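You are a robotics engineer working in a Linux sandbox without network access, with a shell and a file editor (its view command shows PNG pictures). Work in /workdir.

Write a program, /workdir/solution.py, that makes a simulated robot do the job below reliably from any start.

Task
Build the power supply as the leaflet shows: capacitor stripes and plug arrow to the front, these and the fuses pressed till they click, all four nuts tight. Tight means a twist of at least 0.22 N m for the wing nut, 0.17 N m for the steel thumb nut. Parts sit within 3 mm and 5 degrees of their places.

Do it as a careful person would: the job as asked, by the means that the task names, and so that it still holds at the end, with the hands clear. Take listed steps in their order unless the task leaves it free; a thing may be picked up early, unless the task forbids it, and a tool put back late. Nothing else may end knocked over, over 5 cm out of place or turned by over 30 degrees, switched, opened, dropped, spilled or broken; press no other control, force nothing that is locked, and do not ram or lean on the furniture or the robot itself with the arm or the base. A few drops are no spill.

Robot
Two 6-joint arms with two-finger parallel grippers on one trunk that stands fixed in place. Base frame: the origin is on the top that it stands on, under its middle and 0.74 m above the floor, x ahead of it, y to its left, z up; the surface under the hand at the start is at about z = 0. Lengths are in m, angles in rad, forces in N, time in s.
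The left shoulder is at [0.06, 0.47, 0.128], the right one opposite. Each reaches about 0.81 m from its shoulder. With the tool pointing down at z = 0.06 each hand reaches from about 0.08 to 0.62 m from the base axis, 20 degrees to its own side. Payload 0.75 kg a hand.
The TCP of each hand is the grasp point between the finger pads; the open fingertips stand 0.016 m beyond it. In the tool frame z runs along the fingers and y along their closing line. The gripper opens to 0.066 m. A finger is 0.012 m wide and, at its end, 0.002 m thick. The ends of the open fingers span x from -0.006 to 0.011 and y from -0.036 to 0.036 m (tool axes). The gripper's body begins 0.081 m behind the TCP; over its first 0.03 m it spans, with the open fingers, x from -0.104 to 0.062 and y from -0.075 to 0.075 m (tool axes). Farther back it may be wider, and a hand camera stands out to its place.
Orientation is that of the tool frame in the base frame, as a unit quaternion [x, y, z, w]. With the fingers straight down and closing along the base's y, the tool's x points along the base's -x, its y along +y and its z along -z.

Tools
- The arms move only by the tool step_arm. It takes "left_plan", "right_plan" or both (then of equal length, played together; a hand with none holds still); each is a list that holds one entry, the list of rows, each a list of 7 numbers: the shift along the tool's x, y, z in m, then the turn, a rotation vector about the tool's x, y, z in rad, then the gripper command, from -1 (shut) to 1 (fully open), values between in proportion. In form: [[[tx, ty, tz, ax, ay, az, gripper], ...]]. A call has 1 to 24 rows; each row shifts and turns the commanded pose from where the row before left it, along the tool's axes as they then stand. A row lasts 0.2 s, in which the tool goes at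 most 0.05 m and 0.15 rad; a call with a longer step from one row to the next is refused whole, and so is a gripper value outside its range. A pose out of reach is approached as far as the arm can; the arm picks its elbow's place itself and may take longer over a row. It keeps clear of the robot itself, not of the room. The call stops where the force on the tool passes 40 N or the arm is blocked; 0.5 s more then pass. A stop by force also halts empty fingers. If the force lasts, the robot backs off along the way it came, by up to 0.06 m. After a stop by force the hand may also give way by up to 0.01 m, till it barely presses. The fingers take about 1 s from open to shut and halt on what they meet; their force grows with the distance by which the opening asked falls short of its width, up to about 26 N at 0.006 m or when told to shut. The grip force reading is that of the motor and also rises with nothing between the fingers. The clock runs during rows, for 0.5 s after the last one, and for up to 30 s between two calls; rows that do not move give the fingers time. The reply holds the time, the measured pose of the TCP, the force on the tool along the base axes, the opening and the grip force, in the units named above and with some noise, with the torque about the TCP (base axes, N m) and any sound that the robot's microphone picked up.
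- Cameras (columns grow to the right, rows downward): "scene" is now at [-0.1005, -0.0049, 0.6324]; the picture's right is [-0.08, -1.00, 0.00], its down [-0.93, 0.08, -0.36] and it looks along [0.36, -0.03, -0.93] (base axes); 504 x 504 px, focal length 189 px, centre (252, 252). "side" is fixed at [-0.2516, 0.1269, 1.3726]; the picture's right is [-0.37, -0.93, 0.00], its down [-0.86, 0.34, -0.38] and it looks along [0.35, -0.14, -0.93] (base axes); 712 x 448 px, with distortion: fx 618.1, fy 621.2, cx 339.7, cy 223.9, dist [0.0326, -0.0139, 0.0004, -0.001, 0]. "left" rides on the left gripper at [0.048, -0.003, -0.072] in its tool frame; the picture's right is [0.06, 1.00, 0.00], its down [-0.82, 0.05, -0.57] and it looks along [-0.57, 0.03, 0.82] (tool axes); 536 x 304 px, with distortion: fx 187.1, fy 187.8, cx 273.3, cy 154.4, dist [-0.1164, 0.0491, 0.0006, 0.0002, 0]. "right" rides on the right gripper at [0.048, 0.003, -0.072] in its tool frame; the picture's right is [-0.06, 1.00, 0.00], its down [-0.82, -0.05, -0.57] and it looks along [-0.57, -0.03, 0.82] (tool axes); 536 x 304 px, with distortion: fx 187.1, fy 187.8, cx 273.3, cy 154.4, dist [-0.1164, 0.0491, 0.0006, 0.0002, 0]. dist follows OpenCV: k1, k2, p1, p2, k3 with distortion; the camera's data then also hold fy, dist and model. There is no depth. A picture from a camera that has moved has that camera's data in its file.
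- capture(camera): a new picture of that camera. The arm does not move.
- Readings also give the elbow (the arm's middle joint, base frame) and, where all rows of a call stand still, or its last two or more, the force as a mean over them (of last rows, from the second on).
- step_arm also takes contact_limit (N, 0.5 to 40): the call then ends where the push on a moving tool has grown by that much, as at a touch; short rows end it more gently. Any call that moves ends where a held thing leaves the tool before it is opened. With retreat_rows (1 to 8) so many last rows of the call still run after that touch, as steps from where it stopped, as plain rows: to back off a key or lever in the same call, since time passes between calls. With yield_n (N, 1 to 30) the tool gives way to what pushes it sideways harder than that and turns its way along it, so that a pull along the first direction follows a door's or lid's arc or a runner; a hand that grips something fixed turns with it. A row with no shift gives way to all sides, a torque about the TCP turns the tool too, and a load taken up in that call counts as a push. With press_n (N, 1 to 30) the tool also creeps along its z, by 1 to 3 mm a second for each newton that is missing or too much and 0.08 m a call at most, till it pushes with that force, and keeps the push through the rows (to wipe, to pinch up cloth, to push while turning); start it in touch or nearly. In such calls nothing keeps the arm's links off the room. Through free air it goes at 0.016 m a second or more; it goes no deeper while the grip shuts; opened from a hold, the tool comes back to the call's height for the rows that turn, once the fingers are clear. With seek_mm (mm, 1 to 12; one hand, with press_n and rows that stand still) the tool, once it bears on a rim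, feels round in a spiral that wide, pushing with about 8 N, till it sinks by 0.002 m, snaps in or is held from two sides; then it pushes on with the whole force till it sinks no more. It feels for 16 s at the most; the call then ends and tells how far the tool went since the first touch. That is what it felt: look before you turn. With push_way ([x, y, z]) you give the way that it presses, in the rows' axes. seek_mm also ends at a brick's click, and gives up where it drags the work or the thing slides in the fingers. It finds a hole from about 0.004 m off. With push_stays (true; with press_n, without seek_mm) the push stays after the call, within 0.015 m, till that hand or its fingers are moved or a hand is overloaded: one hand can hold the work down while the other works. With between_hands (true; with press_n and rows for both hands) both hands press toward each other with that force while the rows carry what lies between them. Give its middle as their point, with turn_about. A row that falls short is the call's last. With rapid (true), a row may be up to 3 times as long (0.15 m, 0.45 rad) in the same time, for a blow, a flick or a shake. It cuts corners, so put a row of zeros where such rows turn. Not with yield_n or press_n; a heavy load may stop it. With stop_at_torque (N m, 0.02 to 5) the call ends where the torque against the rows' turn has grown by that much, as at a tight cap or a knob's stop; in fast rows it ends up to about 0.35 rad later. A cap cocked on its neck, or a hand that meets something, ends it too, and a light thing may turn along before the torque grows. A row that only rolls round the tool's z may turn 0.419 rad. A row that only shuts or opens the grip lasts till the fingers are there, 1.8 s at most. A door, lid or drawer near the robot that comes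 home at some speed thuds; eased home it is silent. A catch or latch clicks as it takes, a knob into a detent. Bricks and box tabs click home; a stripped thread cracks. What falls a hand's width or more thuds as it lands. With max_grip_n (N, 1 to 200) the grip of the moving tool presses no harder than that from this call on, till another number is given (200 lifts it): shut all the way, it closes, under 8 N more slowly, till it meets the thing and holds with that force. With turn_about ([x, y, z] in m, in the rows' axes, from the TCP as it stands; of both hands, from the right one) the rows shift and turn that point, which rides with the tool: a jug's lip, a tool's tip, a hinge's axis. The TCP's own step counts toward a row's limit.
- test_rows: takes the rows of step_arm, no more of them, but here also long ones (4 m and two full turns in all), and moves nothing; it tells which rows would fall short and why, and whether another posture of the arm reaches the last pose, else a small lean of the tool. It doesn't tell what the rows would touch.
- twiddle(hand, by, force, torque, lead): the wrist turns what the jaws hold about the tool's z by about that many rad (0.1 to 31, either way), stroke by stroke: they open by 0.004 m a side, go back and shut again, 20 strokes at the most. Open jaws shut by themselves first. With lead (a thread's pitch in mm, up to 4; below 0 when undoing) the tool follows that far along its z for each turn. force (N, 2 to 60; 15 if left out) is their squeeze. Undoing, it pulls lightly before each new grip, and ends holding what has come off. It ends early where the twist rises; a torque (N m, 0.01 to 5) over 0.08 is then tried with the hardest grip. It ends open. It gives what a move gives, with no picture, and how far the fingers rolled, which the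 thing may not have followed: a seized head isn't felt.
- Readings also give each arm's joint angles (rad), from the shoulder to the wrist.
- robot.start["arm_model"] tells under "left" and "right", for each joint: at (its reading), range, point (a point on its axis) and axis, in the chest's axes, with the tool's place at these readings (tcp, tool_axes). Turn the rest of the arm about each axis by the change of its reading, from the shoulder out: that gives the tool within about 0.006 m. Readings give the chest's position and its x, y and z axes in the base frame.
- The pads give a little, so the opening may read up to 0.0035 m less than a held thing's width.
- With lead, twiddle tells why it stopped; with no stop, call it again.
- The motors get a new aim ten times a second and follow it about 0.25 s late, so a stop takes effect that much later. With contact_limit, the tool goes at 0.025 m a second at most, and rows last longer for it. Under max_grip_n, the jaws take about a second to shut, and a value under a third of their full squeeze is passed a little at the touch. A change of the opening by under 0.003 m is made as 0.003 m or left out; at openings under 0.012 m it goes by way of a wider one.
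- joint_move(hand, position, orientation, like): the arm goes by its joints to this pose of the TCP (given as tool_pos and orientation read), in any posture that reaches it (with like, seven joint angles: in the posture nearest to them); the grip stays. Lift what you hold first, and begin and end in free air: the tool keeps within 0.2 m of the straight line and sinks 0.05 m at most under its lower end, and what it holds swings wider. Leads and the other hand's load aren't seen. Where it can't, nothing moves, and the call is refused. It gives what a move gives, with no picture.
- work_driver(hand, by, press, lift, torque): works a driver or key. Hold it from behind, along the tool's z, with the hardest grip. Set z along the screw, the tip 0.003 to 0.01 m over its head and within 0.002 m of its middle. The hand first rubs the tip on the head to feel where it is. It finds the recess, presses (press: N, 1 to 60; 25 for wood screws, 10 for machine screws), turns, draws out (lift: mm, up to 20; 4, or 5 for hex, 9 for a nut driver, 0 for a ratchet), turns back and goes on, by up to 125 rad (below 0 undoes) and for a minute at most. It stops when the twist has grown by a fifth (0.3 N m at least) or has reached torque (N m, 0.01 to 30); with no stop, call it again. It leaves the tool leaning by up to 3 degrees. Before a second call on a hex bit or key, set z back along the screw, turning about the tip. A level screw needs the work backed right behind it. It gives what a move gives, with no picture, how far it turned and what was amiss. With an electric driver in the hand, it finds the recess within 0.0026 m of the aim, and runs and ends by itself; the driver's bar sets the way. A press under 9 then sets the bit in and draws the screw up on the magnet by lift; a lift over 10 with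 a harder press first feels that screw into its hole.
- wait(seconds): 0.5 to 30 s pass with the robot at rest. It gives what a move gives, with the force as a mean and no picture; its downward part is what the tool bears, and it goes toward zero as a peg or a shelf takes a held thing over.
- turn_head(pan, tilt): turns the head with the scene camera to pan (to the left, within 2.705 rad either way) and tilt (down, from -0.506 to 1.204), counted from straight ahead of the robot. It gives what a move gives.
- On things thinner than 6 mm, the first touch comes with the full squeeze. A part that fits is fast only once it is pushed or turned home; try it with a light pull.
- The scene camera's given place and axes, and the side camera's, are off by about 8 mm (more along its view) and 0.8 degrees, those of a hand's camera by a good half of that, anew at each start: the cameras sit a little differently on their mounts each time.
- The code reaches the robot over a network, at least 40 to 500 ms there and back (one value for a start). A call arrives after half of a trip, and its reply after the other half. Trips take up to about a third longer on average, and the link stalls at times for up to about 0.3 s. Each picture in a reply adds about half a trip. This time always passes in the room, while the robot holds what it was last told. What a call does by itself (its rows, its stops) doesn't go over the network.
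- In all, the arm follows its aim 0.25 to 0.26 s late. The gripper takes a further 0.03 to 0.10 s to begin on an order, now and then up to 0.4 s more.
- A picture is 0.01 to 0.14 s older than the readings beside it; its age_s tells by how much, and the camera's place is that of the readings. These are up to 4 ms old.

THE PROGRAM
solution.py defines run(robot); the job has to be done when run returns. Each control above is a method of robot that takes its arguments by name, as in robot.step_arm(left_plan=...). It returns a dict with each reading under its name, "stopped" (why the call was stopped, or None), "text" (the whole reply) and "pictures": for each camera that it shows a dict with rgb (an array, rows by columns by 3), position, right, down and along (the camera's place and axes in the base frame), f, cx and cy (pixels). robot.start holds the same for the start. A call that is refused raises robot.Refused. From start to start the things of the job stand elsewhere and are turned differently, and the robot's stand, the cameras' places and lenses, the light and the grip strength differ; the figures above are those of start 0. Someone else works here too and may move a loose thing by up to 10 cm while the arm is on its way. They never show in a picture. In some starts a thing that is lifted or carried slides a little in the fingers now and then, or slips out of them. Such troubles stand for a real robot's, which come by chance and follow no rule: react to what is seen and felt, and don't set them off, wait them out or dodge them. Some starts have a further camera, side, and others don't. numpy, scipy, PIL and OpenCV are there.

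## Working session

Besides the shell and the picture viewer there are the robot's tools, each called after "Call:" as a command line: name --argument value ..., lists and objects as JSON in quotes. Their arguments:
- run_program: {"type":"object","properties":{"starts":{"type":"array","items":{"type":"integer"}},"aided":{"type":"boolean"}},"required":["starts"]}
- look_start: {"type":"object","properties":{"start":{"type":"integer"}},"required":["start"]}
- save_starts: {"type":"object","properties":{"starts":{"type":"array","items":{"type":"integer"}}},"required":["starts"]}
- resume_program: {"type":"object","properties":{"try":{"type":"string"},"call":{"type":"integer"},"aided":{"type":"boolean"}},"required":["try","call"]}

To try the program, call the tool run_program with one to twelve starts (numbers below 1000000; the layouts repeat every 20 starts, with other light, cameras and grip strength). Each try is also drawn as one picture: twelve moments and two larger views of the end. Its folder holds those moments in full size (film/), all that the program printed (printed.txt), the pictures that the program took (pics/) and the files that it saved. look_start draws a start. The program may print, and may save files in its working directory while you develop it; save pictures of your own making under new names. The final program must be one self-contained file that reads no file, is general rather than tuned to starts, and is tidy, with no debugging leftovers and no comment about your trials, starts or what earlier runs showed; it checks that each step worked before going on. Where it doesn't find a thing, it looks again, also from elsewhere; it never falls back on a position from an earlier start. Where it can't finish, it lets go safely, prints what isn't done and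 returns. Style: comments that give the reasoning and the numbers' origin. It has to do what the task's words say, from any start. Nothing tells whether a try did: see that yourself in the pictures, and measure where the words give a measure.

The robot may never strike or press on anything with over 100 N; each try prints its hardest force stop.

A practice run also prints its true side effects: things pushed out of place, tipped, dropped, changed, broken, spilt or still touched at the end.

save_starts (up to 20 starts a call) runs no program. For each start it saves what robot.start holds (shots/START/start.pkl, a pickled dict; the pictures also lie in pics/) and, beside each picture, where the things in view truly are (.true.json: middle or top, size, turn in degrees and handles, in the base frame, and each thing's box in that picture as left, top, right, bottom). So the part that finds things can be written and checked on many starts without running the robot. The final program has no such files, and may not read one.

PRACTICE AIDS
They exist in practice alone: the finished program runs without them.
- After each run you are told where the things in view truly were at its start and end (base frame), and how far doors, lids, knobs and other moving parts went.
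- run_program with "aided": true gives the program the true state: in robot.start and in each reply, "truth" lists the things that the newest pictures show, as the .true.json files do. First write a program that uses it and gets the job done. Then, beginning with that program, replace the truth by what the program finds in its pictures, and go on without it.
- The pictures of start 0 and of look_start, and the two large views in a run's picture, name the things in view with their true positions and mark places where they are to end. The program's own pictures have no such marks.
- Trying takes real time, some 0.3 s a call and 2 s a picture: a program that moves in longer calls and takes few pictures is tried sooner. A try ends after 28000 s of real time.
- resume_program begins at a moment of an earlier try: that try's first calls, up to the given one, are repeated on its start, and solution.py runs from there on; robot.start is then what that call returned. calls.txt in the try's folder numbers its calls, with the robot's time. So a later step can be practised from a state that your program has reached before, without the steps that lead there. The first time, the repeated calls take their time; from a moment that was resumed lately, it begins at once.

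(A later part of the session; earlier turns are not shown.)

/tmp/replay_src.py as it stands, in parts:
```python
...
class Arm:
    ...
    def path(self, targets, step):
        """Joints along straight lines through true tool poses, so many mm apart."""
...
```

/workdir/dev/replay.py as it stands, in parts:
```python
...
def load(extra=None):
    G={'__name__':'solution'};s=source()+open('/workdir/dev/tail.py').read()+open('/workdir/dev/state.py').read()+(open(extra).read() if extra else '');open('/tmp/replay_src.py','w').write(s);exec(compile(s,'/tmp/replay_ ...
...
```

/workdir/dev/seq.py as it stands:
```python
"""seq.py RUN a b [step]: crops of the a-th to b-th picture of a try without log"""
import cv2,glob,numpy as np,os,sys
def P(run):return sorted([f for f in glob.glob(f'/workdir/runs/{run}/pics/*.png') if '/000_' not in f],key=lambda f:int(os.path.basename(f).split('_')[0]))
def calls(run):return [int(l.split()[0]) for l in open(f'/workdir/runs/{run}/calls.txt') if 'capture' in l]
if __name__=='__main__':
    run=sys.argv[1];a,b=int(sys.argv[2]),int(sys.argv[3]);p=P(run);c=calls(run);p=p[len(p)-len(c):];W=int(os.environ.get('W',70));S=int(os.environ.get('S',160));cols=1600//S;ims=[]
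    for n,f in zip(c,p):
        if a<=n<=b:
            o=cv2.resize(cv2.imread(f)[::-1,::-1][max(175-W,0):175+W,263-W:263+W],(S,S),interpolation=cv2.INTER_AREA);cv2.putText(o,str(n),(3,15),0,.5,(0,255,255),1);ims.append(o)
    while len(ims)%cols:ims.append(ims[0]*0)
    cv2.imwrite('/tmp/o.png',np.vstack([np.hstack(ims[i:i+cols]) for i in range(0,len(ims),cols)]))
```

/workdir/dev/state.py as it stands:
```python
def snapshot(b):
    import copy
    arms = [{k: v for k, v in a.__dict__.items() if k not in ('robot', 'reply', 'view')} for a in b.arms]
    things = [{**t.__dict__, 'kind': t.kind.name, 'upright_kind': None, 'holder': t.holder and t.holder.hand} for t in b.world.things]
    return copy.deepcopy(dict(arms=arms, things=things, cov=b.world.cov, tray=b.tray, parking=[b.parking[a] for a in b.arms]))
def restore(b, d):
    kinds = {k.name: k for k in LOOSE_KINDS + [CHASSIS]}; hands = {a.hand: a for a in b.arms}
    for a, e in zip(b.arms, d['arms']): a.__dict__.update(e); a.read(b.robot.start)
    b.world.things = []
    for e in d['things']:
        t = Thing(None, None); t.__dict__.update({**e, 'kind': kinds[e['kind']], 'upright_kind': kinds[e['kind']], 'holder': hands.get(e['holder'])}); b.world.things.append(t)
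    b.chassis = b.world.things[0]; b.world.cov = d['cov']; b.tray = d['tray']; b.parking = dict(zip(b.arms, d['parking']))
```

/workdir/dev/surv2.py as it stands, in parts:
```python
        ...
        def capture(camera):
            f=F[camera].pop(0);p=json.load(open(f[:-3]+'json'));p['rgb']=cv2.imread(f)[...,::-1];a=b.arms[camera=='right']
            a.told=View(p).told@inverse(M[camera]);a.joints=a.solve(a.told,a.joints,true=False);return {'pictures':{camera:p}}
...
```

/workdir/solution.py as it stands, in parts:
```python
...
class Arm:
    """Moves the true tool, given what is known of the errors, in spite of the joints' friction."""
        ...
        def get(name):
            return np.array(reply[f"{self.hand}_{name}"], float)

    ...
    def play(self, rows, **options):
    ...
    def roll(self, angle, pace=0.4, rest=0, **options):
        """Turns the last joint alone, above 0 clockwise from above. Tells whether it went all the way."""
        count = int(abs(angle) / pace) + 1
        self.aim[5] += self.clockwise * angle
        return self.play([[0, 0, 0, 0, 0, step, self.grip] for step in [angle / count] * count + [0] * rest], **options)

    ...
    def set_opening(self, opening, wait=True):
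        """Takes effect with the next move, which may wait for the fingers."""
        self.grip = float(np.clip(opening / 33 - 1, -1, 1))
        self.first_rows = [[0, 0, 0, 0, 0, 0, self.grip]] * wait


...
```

View /tmp/a.png

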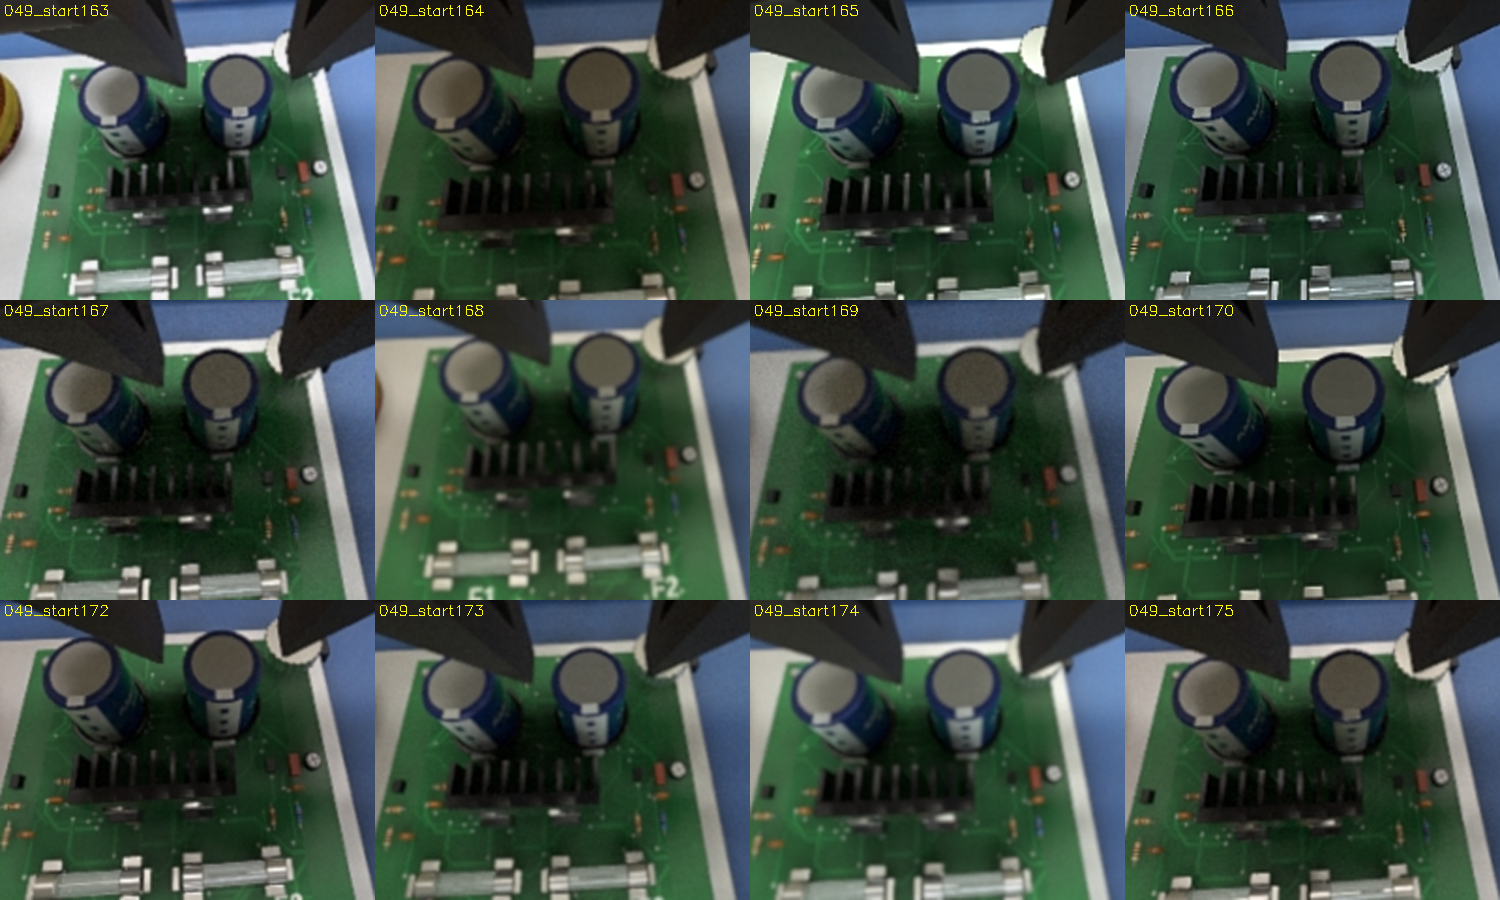

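View /tmp/b.png

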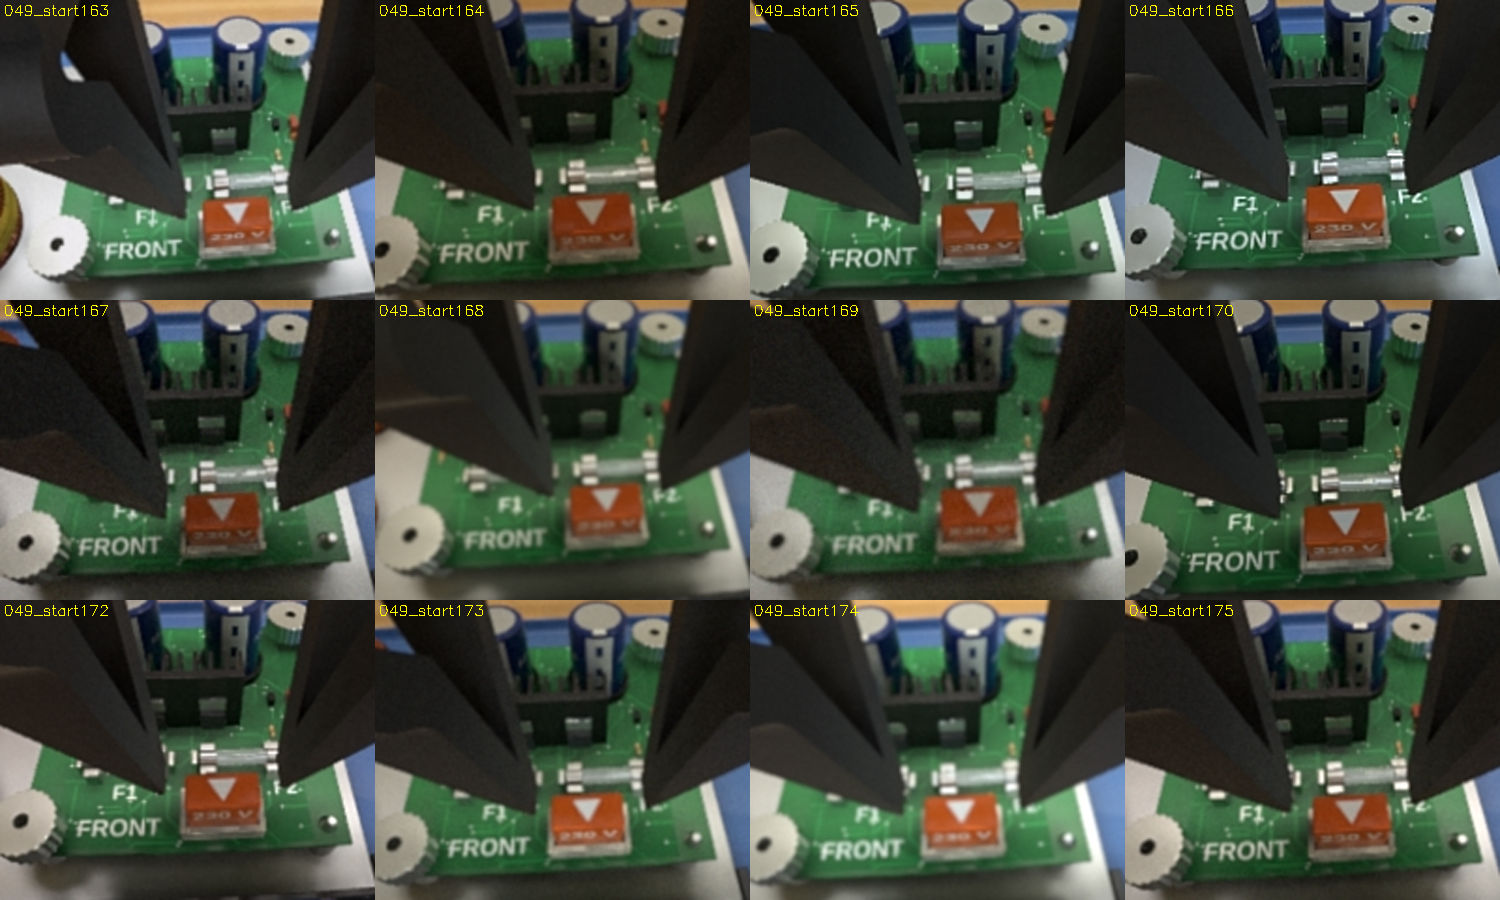

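```bash
cd /workdir
cat dev/tight.py; ls dev; W=110 S=114 python3 dev/seq.py 049_start167 170 750 && cp /tmp/o.png /tmp/o167.png; W=110 S=114 python3 dev/seq.py 049_start163 20 230 && cp /tmp/o.png /tmp/o163.png
```

```text
import pickle,numpy as np,re,sys
for run in sys.argv[1:]:
    s,L=pickle.load(open(f'runs/{run}/log.pkl','rb'))
    lines=open(f'runs/{run}/said.txt').read().split('\n')
    secs=[];
    for l in lines:
        if '=====' in l: secs.append([l])
        elif secs: secs[-1].append(l)
    for sec in secs:
        if 'nut' not in sec[0]:continue
        name=sec[0].split('===== ')[1]
        num=lambda l:int(re.match(r'\[(\d+)',l)[1])
        sec=[l for l in sec if l.startswith('[')]
        a,b=num(sec[0]),num(sec[-1])+3
        stops=[l for l in sec if ' stroke' in l and 'False' in l]
        T=[l for l in sec if 'tighten' in l]
        if not T:continue
        hand='left' if 'wing' in name else 'right'
        p=np.array(L[num(T[-1])-1][2][hand+'_tool_pos'])
        ys=[]
        for i in range(a,b):
            if i<len(L) and L[i][0]=='capture':
                c=[t for t in L[i][2].get('truth',[]) if name in t['name'] and np.linalg.norm(np.array(t['centre'][:2])-p[:2])<.03]
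                if c:ys.append((i+1,int(c[0]['yaw']),c[0]['centre'][2]))
        first=num([l for l in sec if 'first stroke' in l][-1])
        print(run[4:],name[:5],'pre',[y for n,y,z in ys if n<first][-1:],'after',[y for n,y,z in ys if n>=num(stops[0])][:1],ys[-1][1],'stop',[' '.join(l.split()[3:4]+l.split(']')[2].split()[:1]) for l in stops],' '.join(re.search(r'tighten \S+ \[(.*?)\]',l)[1].replace('0.','.').replace('  ',' ').replace(' ','/') for l in T[-5:]))
ba.py
base0.py
build.py
calib.py
calls.py
crops.py
drops.py
ends.py
exp_disc.py
exp_drop.py
exp_drop2.py
exp_drop3.py
exp_probe.py
exp_pull.py
exp_shape.py
exp_six.py
exp_square.py
exp_test.py
exp_tip.py
fallen.py
find0.py
find1.py
find2.py
finds.py
findsnap.py
fits.py
fusefit.py
fuses.py
geofit.py
joints.py
kin0.py
lead.py
lefts.py
mock.py
mont.py
off.py
ortho.py
pulls.py
pure.py
refind.py
replay.py
seq.py
shape.py
showlead.py
slides.py
snap.py
speed.py
stalls.py
starts.py
state.py
stripes.py
sub.py
surv.py
surv2.py
tail.py
tight.py
tight2.py
tumb.py
tumb2.py
```

View /tmp/o167.png

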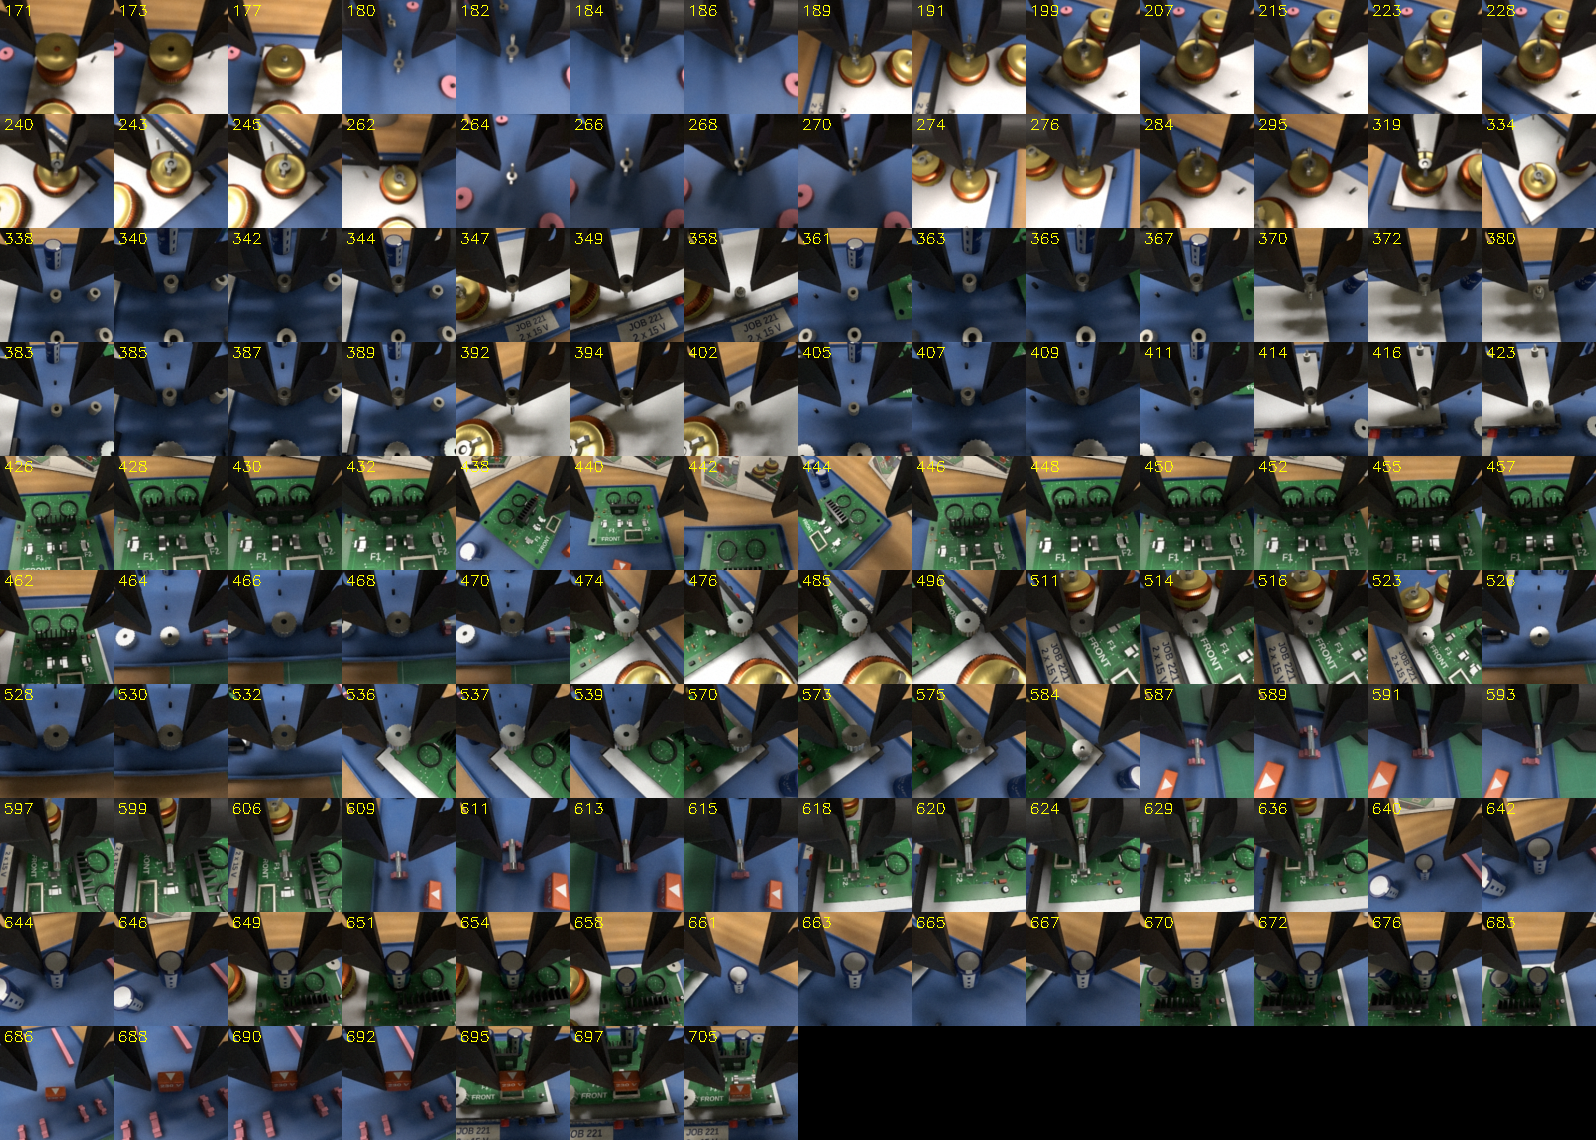

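View /tmp/o163.png

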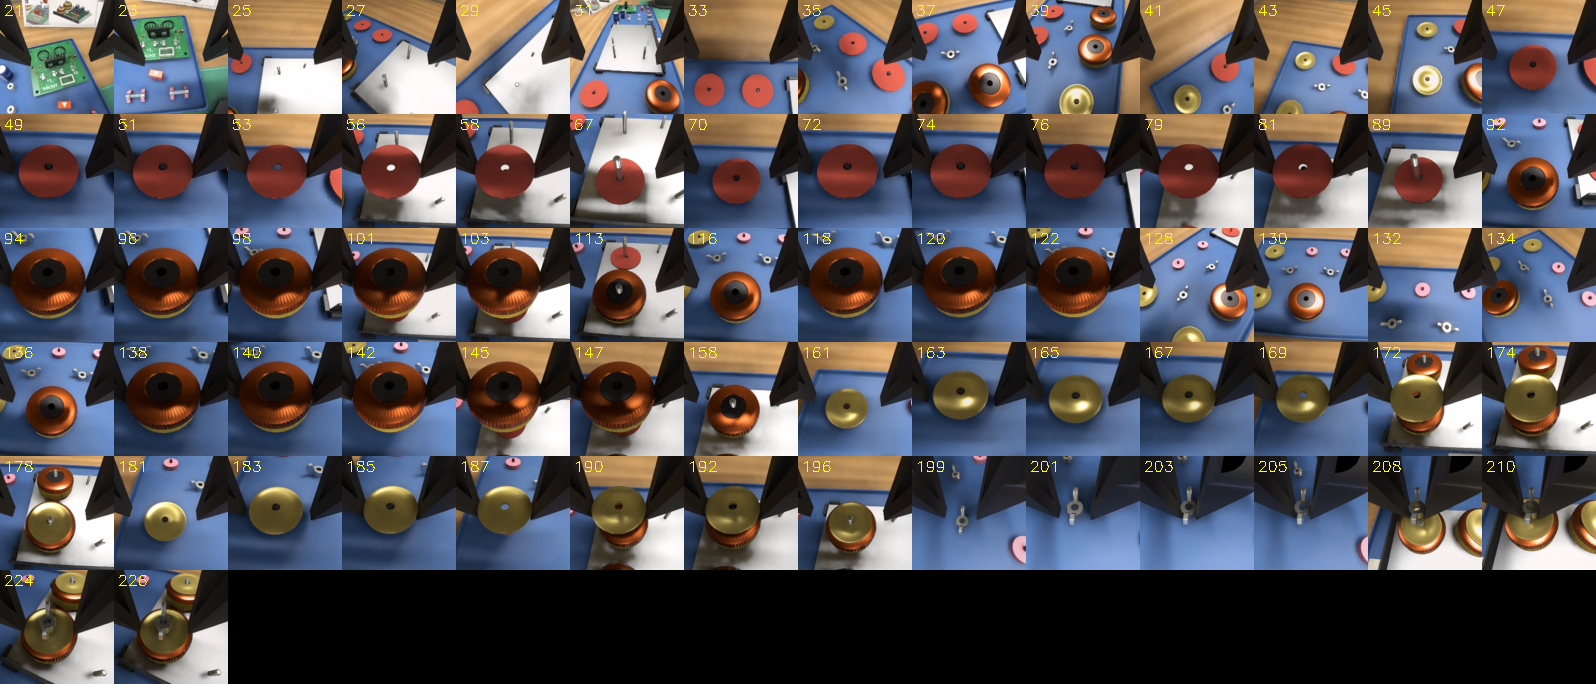

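```bash
cd /workdir && cat > dev/past.py <<'EOF'
"""How far each nut ended past the angle at which it was set on (true end angles typed from the replies)"""
import sys,json,glob,os;sys.path.insert(0,'/workdir/dev')
import seq,numpy as np
E={152:(126,99,-115,84),153:(120,103,-118,85),154:(110,98,-110,65),155:(119,100,-112,84),156:(115,97,-123,65),157:(122,83,-111,69),158:(119,81,-113,81),159:(118,104,-113,64),160:(115,82,-113,69),161:(114,100,-112,80),162:(115,97,-112,69),171:(125,125,-112,67),
163:(113,105,-120,62),164:(122,93,-111,69),165:(113,95,-111,85),166:(118,66,-116,86),167:(135,120,-149,86),168:(114,100,-120,63),169:(115,98,-127,79),170:(117,100,-110,67),172:(112,103,-113,80),173:(117,101,-111,83),174:(121,102,-113,82),175:(119,102,-117,80)}
wrap=lambda a,p=360:(a+p/2)%p-p/2
def past(run,e):
    R=[]
    for f in seq.P(run):
        if 'left' not in f and 'right' not in f:continue
        j=json.load(open(f[:-3]+'json'));p=np.array(j['position'])*1000;a=np.array(j['along']);h=np.degrees(np.arctan2(j['right'][1],j['right'][0]))-90
        R.append(('left' if 'left' in f else 'right',p+86.5*a,h))
    R=R[22:];out=[]
    board=max(i for i,r in enumerate(R) if r[0]=='right' and np.linalg.norm(r[1][:2]-(307,-330))<25 and r[1][2]<75)
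    for seat,end in zip(((212,-2),(318,-108)),e[:2]):
        i=next(i for i in range(board,len(R)) if np.linalg.norm(R[i][1][:2]-seat)<22)
        out.append(wrap(-90+R[i+1][2]-R[i-2][2]-end))
    for seat,end,y0 in zip(((228,56),(302,56)),e[2:],(-103,-78)):
        i=[i for i in range(1,len(R)) if R[i][0]=='left' and np.linalg.norm(R[i][1][:2]-seat)<25 and R[i-1][1][1]>110 and R[i-1][1][2]<70][-1]
        out.append(wrap(90+R[i+1][2]+3.5-end,180))
    return np.round(out)
if __name__=='__main__':
    for s,e in E.items():
        run=os.path.basename(sorted(glob.glob(f'/workdir/runs/04[89]_start{s}'))[0])
        try:print(s,past(run,e))
        except Exception as x:print(s,repr(x))
EOF
python3 dev/past.py; cat dev/exp_probe.py; cat dev/tight2.py | head -40
```

```text
152 [  8.  21. -59. -63.]
153 [ 13.  16. -56. -64.]
154 [ 25.  22. -65. -58.]
155 [ 17.  22. -63. -65.]
156 [ 20.  24. -50. -58.]
157 [ 12.  37. -60. -59.]
158 [ 15.  38. -62. -61.]
159 [ 17.  17. -59. -56.]
160 [ 20.  38. -60. -62.]
161 [ 20.  20. -66. -63.]
162 [ 21.  24. -63. -50.]
171 [ 24.   9. -55. -55.]
163 [ 22.  15. -51. -53.]
164 [ 13.  27. -60. -59.]
165 [ 23.  26. -60. -62.]
166 [ 17.  55. -57. -64.]
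167 [ 14.  14. -26. -64.]
168 [ 21.  20. -54. -57.]
169 [ 20.  22. -45. -56.]
170 [ 18.  21. -59. -57.]
172 [ 23.  17. -61. -58.]
173 [ 17.  19. -63. -63.]
174 [ 14.  18. -59. -60.]
175 [ 16.  19. -58. -60.]

def experiment(robot):
    arm = Arm(robot, 'right')
    def yaw(tag):
        o = robot.capture(camera='right')
        t = [(t['centre'], t['yaw']) for t in o.get('truth', []) if 'thumb' in t['name']]
        print(tag, arm.told[:3, 3].round(1), round(arm.joints[5], 3), arm.opening, t)
    arm.grip = -1.0
    yaw('start')
    arm.set_opening(33)
    arm.play([[0, 0, -0.0035, 0, 0, 0, arm.grip]] * 3)
    arm.roll(-np.pi / 5)
    yaw('raised')
    arm.set_opening(0); arm.play([[0, 0, 0.002, 0, 0, 0, -1]])
    yaw('shut')
    for i in range(9):
        arm.roll(0.06, rest=1); r = [arm.torque[2]]
        for _ in range(3):
            arm.play([[0, 0, 0, 0, 0, 0, -1]]); r.append(arm.torque[2])
        yaw('twist %.3f' % np.mean(r))
        if np.mean(r) > 0.38: break
"""tight2.py RUNPREFIX..: unusual tightenings"""
import glob,re,sys,pickle,collections,numpy as np
A=collections.defaultdict(list)
for d in sorted(sum((glob.glob(f'runs/{r}_*') for r in sys.argv[1:]),[])):
    s,L=pickle.load(open(d+'/log.pkl','rb'))
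    for sec in open(d+'/said.txt').read().split('===== ')[1:]:
        k=sec.split('\n')[0];T=[l for l in sec.split('\n') if ' tighten ' in l]
        if not T:continue
        h='left' if 'wing' in k else 'right';n=int(re.match(r'\[(\d+)',T[-1])[1])
        m=re.search(r'tighten (\S+) \[(.*?)\] (\S+) \[(.*?)\]',T[-1]);p=[float(x) for x in m[4].split()]
        f=np.mean([L[j][2][h+'_contact_force'] for j in range(n-3,n) if L[j][0]=='step_arm'],0)
        turned=float(re.findall(r' stroke ([\d.]+) False',sec)[0])
        A[k].append((d[5:],len(T),float(m[3]),*p,*f,turned))
for k in A:
    a=np.array([r[1:] for r in A[k]]);print(k,len(a),'steps opening x y z fx fy fz turned');print(np.percentile(a,[0,5,50,95,100],axis=0).round(1))
    for r in A[k]:
        if abs(r[5]-19.5)>1.7 or abs(r[9]-38.2)>.8 or r[1]>(14 if 'wing' in k else 7) or np.hypot(r[6],r[7])>9:print('  ',r[0],np.round(r[1:],1).tolist())
```

```bash
cd /workdir && python3 - <<'EOF'
import glob,pickle,os
for p in sorted({os.path.basename(d)[:3] for d in glob.glob('runs/*')}):
    ds=sorted(glob.glob(f'runs/{p}_*/log.pkl'))
    if ds and p>='015':
        s,L=pickle.load(open(ds[0],'rb'));print(p,len(ds),'truth' in s,end='; ')
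EOF
echo; python3 dev/tight.py $(ls runs | grep -E '^01[5-9]') 2>&1 | grep thumb | cut -c1-210 | head -70
```

```text
015 12 True; 016 12 True; 017 1 False; 018 10 True; 019 12 False; 020 12 False; 021 12 False; 022 1 True; 025 1 True; 026 12 True; 027 4 True; 028 6 True; 029 12 False; 032 1 False; 038 1 False; 039 1 False; 043 1 False; 
start10 thumb pre [135] after [119] 118 stop ['38.35 -0.27'] .1 .22 .36/.3/.27
start10 thumb pre [120] after [109] 106 stop ['38.2 -0.23'] .07 .27/.19 .37/.34/.36
start11 thumb pre [158] after [145] 141 stop ['38.03 -0.28'] .16 .28/.26/.28 .36/.31/.28
start11 thumb pre [135] after [90] 88 stop ['38.63 -0.28'] .11 .07 .3/.26/.19 .42/.32/.3/
start12 thumb pre [135] after [119] 116 stop ['38.29 -0.35'] .01 .13 .31/.25/.22 .4/.34/.27
start12 thumb pre [120] after [102] 100 stop ['38.26 -0.3'] .06 .21 .37/.37/.28
start13 thumb pre [134] after [118] 115 stop ['38.38 -0.34'] .11 .29/.28/.17 .37/.35/.26
start13 thumb pre [120] after [102] 101 stop ['38.37 -0.32'] .07 .2 .4/.34/.3/
start14 thumb pre [135] after [120] 116 stop ['38.35 -0.3'] .2 .37/.25/.22 .38/.29/.26
start14 thumb pre [120] after [103] 100 stop ['38.36 -0.27'] .1 .26/.2/ .36/.29/.23
start15 thumb pre [136] after [117] 116 stop ['38.31 -0.41'] .09 .01 .24 .35/.26/.25
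start15 thumb pre [122] after [108] 107 stop ['38.23 -0.29'] .17 .36/.29/.25
start16 thumb pre [135] after [119] 117 stop ['38.33 -0.29'] .06 .25 .37/.29/.24
start16 thumb pre [113] after [87] 85 stop ['37.91 -0.31'] -.03 .12 .33/.29/.23 .45/.38/.3/
start6 thumb pre [136] after [117] 116 stop ['38.3 -0.38'] .01 .16 .36/.24/.25
start6 thumb pre [121] after [99] 99 stop ['38.25 -0.35'] .07 -.02 .18 .34/.27/.25
start7 thumb pre [150] after [134] 131 stop ['38.18 -0.29'] .11 .33/.23/.2/ .36/.26/.23
start7 thumb pre [135] after [123] 119 stop ['38.13 -0.22'] .15 .28/.25/.21 .34/.24/.26
start8 thumb pre [133] after [122] 116 stop ['38.32 -0.27'] .22 .3/.21 .41/.32/.25
start8 thumb pre [120] after [108] 101 stop ['38.26 -0.28'] .11 .29/.19 .28/.25/.22 .34/.33/.28
start9 thumb pre [135] after [118] 116 stop ['38.28 -0.31'] .09 .07 .1 .21 .34/.32/.29
start9 thumb pre [121] after [102] 102 stop ['38.29 -0.34'] .03 .2 .36/.33/.23
```

```bash
cd /workdir && W=70 S=160 python3 dev/seq.py 048_start152 440 600; grep -n "def roll" -A22 src/e_arm.py
```

```text
246:    def roll(self, angle, pace=0.4, rest=0, **options):
247-        """Turns the last joint alone, above 0 clockwise from above. Tells whether it went all the way."""
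248-        count = int(abs(angle) / pace) + 1
249-        self.aim[5] += self.clockwise * angle
250-        return self.play([[0, 0, 0, 0, 0, step, self.grip] for step in [angle / count] * count + [0] * rest], **options)
251-
252-    def relax(self, rest=0):
253-        """Takes the lead out of the command, so that the tool bears on nothing and gives way to all sides."""
254-        self.push, self.sense = 0.0, np.zeros(6)
255-        return self.send([self.command(self.joints, self.sense)], rest)
256-
257-    def set_opening(self, opening, wait=True):
258-        """Takes effect with the next move, which may wait for the fingers."""
259-        self.grip = float(np.clip(opening / 33 - 1, -1, 1))
260-        self.first_rows = [[0, 0, 0, 0, 0, 0, self.grip]] * wait
261-
```

View /tmp/o.png

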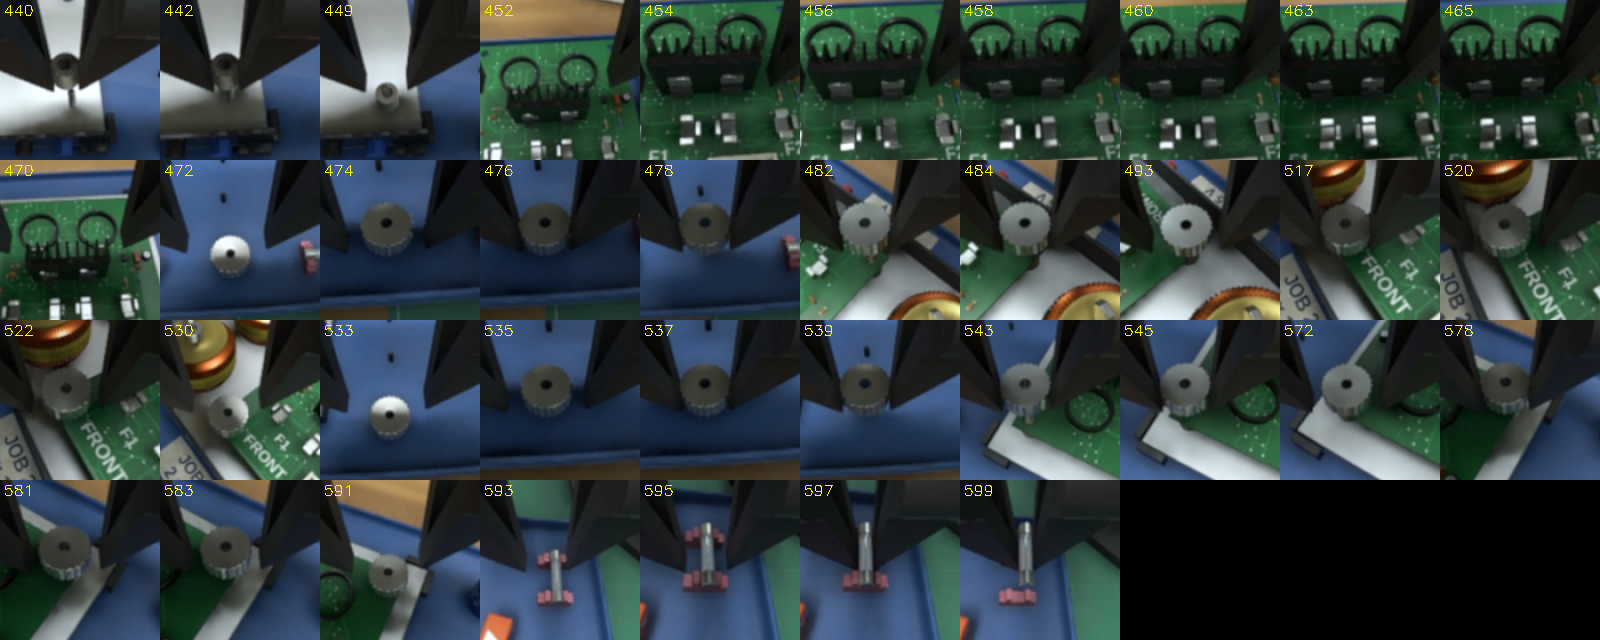

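```bash
cd /workdir && for r in $(ls runs | grep -E '^0(16|18|26|27|28)'); do python3 dev/tight.py $r 2>/dev/null | grep thumb | cut -c1-170; done | head -50; cat runs/022_start64/printed.txt | cut -c1-200; sed -n 515,532p runs/048_start152/calls.txt; grep -n "def play" -A32 src/e_arm.py; cat dev/build.py
```

```text
start [ 318.8 -105.6   46. ] 0.463 22.1 [([0.318, -0.108, 0.037], -150.0), ([0.212, -0.002, 0.037], 117.0)]
raised [ 316.8 -105.3   50.7] -0.124 33.0 [([0.318, -0.108, 0.037], -150.0), ([0.212, -0.002, 0.037], 117.0)]
shut [ 317.5 -106.    50.9] -0.127 22.1 [([0.318, -0.108, 0.037], -150.0), ([0.212, -0.002, 0.037], 117.0)]
twist 0.363 [ 317.5 -106.    50.9] -0.105 22.1 [([0.318, -0.108, 0.037], -151.0), ([0.212, -0.002, 0.037], 117.0)]
twist 0.320 [ 317.6 -106.    50.9] -0.047 22.4 [([0.318, -0.108, 0.037], -152.0), ([0.212, -0.002, 0.037], 117.0)]
twist 0.295 [ 317.6 -106.    50.9] 0.019 22.4 [([0.318, -0.108, 0.037], -153.0), ([0.212, -0.002, 0.037], 117.0)]
twist 0.270 [ 317.6 -106.    50.9] 0.08 22.8 [([0.318, -0.108, 0.037], -154.0), ([0.212, -0.002, 0.037], 117.0)]
twist 0.245 [ 317.6 -106.    50.9] 0.141 22.8 [([0.318, -0.108, 0.037], -154.0), ([0.212, -0.002, 0.037], 117.0)]
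twist 0.208 [ 317.7 -106.1   50.9] 0.202 22.8 [([0.318, -0.108, 0.037], -154.0), ([0.212, -0.002, 0.037], 117.0)]
twist 0.172 [ 317.7 -106.    50.9] 0.271 22.8 [([0.318, -0.108, 0.037], -154.0), ([0.212, -0.002, 0.037], 117.0)]
twist 0.098 [ 317.9 -106.    51. ] 0.337 22.4 [([0.318, -0.108, 0.037], -154.0), ([0.212, -0.002, 0.037], 117.0)]
twist 0.048 [ 317.9 -106.    51. ] 0.401 22.4 [([0.318, -0.108, 0.037], -154.0), ([0.212, -0.002, 0.037], 117.0)]
end 51 1108.7 2
515 799.0 s step_arm
516 801.5 s step_arm
517 801.6 s capture
518 803.0 s step_arm
519 804.8 s step_arm
520 805.0 s capture
521 807.1 s step_arm
522 807.3 s capture
523 808.6 s step_arm
524 809.7 s step_arm
525 810.8 s step_arm
526 811.9 s step_arm
527 812.7 s step_arm
528 813.5 s step_arm
529 816.0 s step_arm
530 816.1 s capture
531 817.6 s step_arm
532 821.1 s step_arm
176:    def play(self, rows, **options):
177-        rows, self.first_rows = self.first_rows + rows, []
178-        for first in range(0, len(rows), 24):
179-            plan = [[float(number) for number in row] for row in rows[first:first + 24]]
180-            self.read(self.robot.step_arm(**{f"{self.hand}_plan": [plan]}, **options))
181-            if self.reply["stopped"] or "out of reach" in self.reply["text"]:
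182-                self.lose_aim()
183-                return False
184-        return True
185-
186-    def lose_aim(self):
187-        """After a stop the robot commands about the pose that it is in."""
188-        self.sense = np.zeros(6)
189-        self.aim = self.command(self.joints, self.sense)
190-        slope = self.jacobian(self.joints, np.zeros(3)) * (0.002, 0.01, 0.006, 0.003, 0.005, 0.005)
191-        self.lag_doubt[:6, :6] += slope @ slope.T
192-
193-    def follow(self, path, rest=0):
194-        """Drives the joints along a path. Each command leads by the friction against the way ahead."""
195-        path = np.array([self.joints, *path])
196-        senses, sense = [], self.sense
197-        for i in range(1, len(path)):
198-            ahead = path[min(i + 1, len(path) - 1)] - path[max(i - 2, 0)]
199-            sense = np.where(abs(ahead) > 0.0012, np.sign(ahead), 0.5 * sense)
200-            senses.append(sense)
201-        aims = [self.command(joints, sense) for joints, sense in zip(path[1:], senses)]
202-        if abs(senses[0] - self.sense)[1:3].max() > 0.6:
203-            # The big joints' slack is taken up first, or the wrist would swing out before they start.
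204-            aims.insert(0, self.command(path[0], 0.8 * senses[0]))
205-        self.sense = sense
206-        done = self.send(aims, rest)
207-        if done and self.push <= 0 and not self.touches():
208-            self.learn(path)
"""build.py [dev tail file] : joins src/*.py into solution.py (dev build with log, or final without)"""
import sys,glob,re
def source():
    return ''.join(open(f).read() for f in sorted(glob.glob('/workdir/src/*.py')))
if __name__=='__main__':
    s=source()
    if len(sys.argv)>1: s+=open('/workdir/dev/tail.py').read()+open('/workdir/dev/state.py').read()+(open(sys.argv[1]).read() if sys.argv[1]!='-' else '')
    else: s=re.sub(r'^ *TRACE\(.*\n','',s,flags=re.M).rstrip()+'\n'
    open('/workdir/solution.py','w').write(s);compile(s,'solution.py','exec');print(len(s.split('\n')),'lines')
```

```bash
cd /workdir && cat > dev/exp_curve.py <<'EOF'

def experiment(robot):
    arm = Arm(robot, 'right')
    def note(tag):
        r = [arm.torque[2]]
        arm.play([[0, 0, 0, 0, 0, 0, arm.grip]]); r.append(arm.torque[2])
        o = robot.capture(camera='right')
        t = [t['yaw'] for t in o.get('truth', []) if 'thumb' in t['name'] and t['centre'][2] > 0.03]
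        print(tag, 'wrist %.3f' % arm.joints[5], 'opening', arm.opening, 'torque', r, 'nut', t)
        return np.mean(r)
    arm.grip = -1.0
    note('start')
    for i in range(8):
        arm.roll(-0.1, rest=1); note('undo')
    arm.set_opening(33); arm.roll(0.0, rest=1); arm.set_opening(0); arm.roll(0.0, rest=1)
    for i in range(22):
        arm.roll(0.05, rest=1)
        if note('do up') > 0.4: break
EOF
python3 dev/build.py dev/exp_curve.py; cat dev/tail.py
```

```text
2098 lines

# ======== development only ========
import pickle, traceback, time
np.set_printoptions(precision=2, suppress=True, linewidth=170)
LOG = []
HOOKS = {}
SAID = []
def TRACE(what, *a):
    if what in HOOKS: HOOKS[what](*a)
    elif what == 'say': SAID.append(' '.join(map(str, [f'[{len(LOG)} {NOW[0]:.0f}s]', *[round(float(x), 2) if isinstance(x, (float, np.floating)) else x for x in a]])))
NOW = [0]
class Logged:
    def __init__(s, robot): s.r = robot; s.start = robot.start; s.Refused = robot.Refused
    def __getstate__(s): return {}
    def __getattr__(s, name):
        if name.startswith('__') or name == 'r': raise AttributeError(name)
        def call(**k):
            o = getattr(s.r, name)(**k)
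            e = dict(o); e['pictures'] = {c: {a: b for a, b in p.items() if a != 'rgb'} for c, p in o.get('pictures', {}).items()}
            LOG.append((name, k, e)); NOW[0] = o.get('time_s', NOW[0])
            odd = [l for l in o['text'].split('\n') if not l.startswith(('time_s', 'left_', 'right_', 'left joints allow', 'right joints allow', 'chest', 'head', 'stops so far'))]
            if odd and name != 'capture': TRACE('say', '   >>', ' | '.join(odd)[:400])
            return o
        return call
_run = run
def run(robot):
    r = Logged(robot)
    try: globals().get('experiment', _run)(r)
    except Exception: SAID.append(traceback.format_exc()); print(SAID[-1][-300:])
    finally:
        if type(robot).__name__ != 'Fake':
            pickle.dump((robot.start, LOG), open('log.pkl', 'wb')); open('said.txt', 'w').write('\n'.join(SAID) + '\n')
    print('end', len(LOG), NOW[0], round(time.process_time()))
```

Call:
resume_program --try "048_start152" --call 528 --aided true

```text
start 152: the program ran to its end; ended at 871 s after 79 calls; force stops 0; side effects: psu nut is still touched; picture: runs/050_start152/film.png
truly, at the start (base frame, m): red rubber pad middle [0.327, 0.235, 0.016], turned -90.0 degrees; ring transformer middle [0.203, 0.24, 0.019], turned -90.0 degrees; clamp disc middle [0.32, 0.323, 0.016], turned -90.0 degrees; red rubber pad middle [0.327, 0.153, 0.016], turned -90.0 degrees; ring transformer middle [0.203, 0.153, 0.019], turned -90.0 degrees; clamp disc middle [0.21, 0.323, 0.016], turned -90.0 degrees; white spacer middle [0.28, -0.175, 0.012], turned -90.0 degrees; white spacer middle [0.235, -0.175, 0.012], turned -90.0 degrees; white spacer middle [0.28, -0.223, 0.012], turned -90.0 degrees; white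 spacer middle [0.235, -0.223, 0.012], turned -90.0 degrees; regulator board middle [0.307, -0.33, 0.031], turned -90.0 degrees; wing nut middle [0.268, 0.277, 0.014], turned -78.0 degrees; wing nut middle [0.268, 0.195, 0.014], turned -103.0 degrees; steel thumb nut middle [0.185, -0.173, 0.012], turned -90.0 degrees; steel thumb nut middle [0.185, -0.227, 0.012], turned -90.0 degrees; blue capacitor middle [0.337, -0.173, 0.025], turned -55.0 degrees
truly, at the end (base frame, m): red rubber pad middle [0.228, 0.057, 0.015], turned -90.0 degrees; ring transformer middle [0.301, 0.058, 0.031], turned -89.0 degrees; clamp disc middle [0.229, 0.057, 0.046], turned -90.0 degrees; red rubber pad middle [0.301, 0.057, 0.015], turned -89.0 degrees; ring transformer middle [0.229, 0.057, 0.031], turned -90.0 degrees; clamp disc middle [0.301, 0.058, 0.046], turned -89.0 degrees; white spacer middle [0.213, -0.001, 0.021], turned -105.0 degrees; white spacer middle [0.318, -0.001, 0.021], turned -73.0 degrees; white spacer middle [0.319, -0.107, 0.021], turned -71.0 degrees; white spacer middle [0.213, -0.108, 0.021], turned -90.0 degrees; regulator board middle [0.266, -0.055, 0.044], turned -90.0 degrees; wing nut middle [0.302, 0.057, 0.056], turned 84.0 degrees; wing nut middle [0.228, 0.057, 0.056], turned -115.0 degrees; steel thumb nut middle [0.185, -0.173, 0.012], turned -90.0 degrees; steel thumb nut middle [0.212, -0.001, 0.037], turned 125.0 degrees; blue capacitor middle [0.337, -0.173, 0.025], turned -55.0 degrees
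start wrist 0.312 opening 21.9 torque [np.float64(0.31), np.float64(0.25)] nut [126.0]
undo wrist 0.271 opening 21.9 torque [np.float64(-0.23), np.float64(-0.17)] nut [127.0]
undo wrist 0.175 opening 21.9 torque [np.float64(-0.34), np.float64(-0.25)] nut [130.0]
undo wrist 0.073 opening 21.9 torque [np.float64(-0.29), np.float64(-0.26)] nut [136.0]
undo wrist -0.030 opening 21.9 torque [np.float64(-0.23), np.float64(-0.16)] nut [142.0]
undo wrist -0.138 opening 21.9 torque [np.float64(-0.13), np.float64(-0.17)] nut [148.0]
undo wrist -0.241 opening 21.9 torque [np.float64(-0.08), np.float64(-0.1)] nut [154.0]
undo wrist -0.344 opening 21.9 torque [np.float64(-0.02), np.float64(-0.06)] nut [160.0]
undo wrist -0.450 opening 21.9 torque [np.float64(0.0), np.float64(-0.03)] nut [166.0]
do up wrist -0.414 opening 21.9 torque [np.float64(0.01), np.float64(0.05)] nut [165.0]
do up wrist -0.360 opening 21.9 torque [np.float64(0.04), np.float64(0.02)] nut [161.0]
do up wrist -0.312 opening 22.1 torque [np.float64(0.05), np.float64(0.07)] nut [159.0]
do up wrist -0.269 opening 21.9 torque [np.float64(0.06), np.float64(0.05)] nut [157.0]
do up wrist -0.216 opening 21.9 torque [np.float64(0.11), np.float64(0.08)] nut [154.0]
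do up wrist -0.169 opening 21.9 torque [np.float64(0.16), np.float64(0.07)] nut [151.0]
do up wrist -0.124 opening 21.9 torque [np.float64(0.12), np.float64(0.13)] nut [149.0]
do up wrist -0.070 opening 21.9 torque [np.float64(0.17), np.float64(0.13)] nut [146.0]
do up wrist -0.028 opening 21.9 torque [np.float64(0.18), np.float64(0.19)] nut [144.0]
do up wrist 0.019 opening 21.9 torque [np.float64(0.25), np.float64(0.15)] nut [141.0]
do up wrist 0.065 opening 21.9 torque [np.float64(0.29), np.float64(0.24)] nut [139.0]
do up wrist 0.119 opening 21.9 torque [np.float64(0.25), np.float64(0.23)] nut [136.0]
do up wrist 0.161 opening 21.9 torque [np.float64(0.29), np.float64(0.26)] nut [134.0]
do up wrist 0.209 opening 21.9 torque [np.float64(0.34), np.float64(0.31)] nut [131.0]
do up wrist 0.253 opening 21.9 torque [np.float64(0.34), np.float64(0.33)] nut [129.0]
do up wrist 0.305 opening 21.9 torque [np.float64(0.35), np.float64(0.33)] nut [127.0]
do up wrist 0.354 opening 22.1 torque [np.float64(0.44), np.float64(0.37)] nut [125.0]
end 79 870.7 1
```

```bash
cd /workdir && python3 dev/build.py && cmp solution.py runs/049_start175/solution.py && cmp solution.py runs/048_start152/solution.py && echo "identical to the file tried"; grep -n -E "^(import|from) " solution.py; grep -n -i -E "truth|pickle|TRACE|open\(|imread|imwrite|trial|debug|earlier|practice|start [0-9]" solution.py; sed -n 1,40p solution.py
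```

```text
2005 lines
identical to the file tried
11:import cv2
12:import numpy as np
13:from scipy.spatial.transform import Rotation
"""Builds the power supply in the leaflet's order.

The arms' readings are off by some mm and degrees, while the holes leave about half a mm of play.
So the hands' cameras measure everything: a model of each part's edges is fitted to the pictures,
and one filter learns from these fits both where the parts are and what the arms' errors are. What
error is left is taken care of by touch: short steps down, and a fresh try where a part stalls.

Every step is checked: a grip by the fingers' opening and a picture, a fit by the depth reached,
a push fit by its click, and a nut by the twist that the wrist bears.
"""
import cv2
import numpy as np
from scipy.spatial.transform import Rotation

# ---------------------------------------------------------------------------------------------
# Poses. Lengths are in mm throughout; only the calls to the robot are in m.
# ---------------------------------------------------------------------------------------------
X, Y, Z = np.eye(3)
DOWN = np.diag([-1.0, 1.0, -1.0])  # fingers straight down, closing along the base's y


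class Failed(Exception):
    """A step that could not be brought to its end."""


def turn(vector):
    return cv2.Rodrigues(np.asarray(vector, float))[0]


def turn_of(matrix):
    return Rotation.from_matrix(matrix).as_rotvec()


def pose(place=(0, 0, 0), axes=np.eye(3)):
    result = np.eye(4)
    result[:3, :3], result[:3, 3] = axes, place
    return result


def inverse(frame):
```

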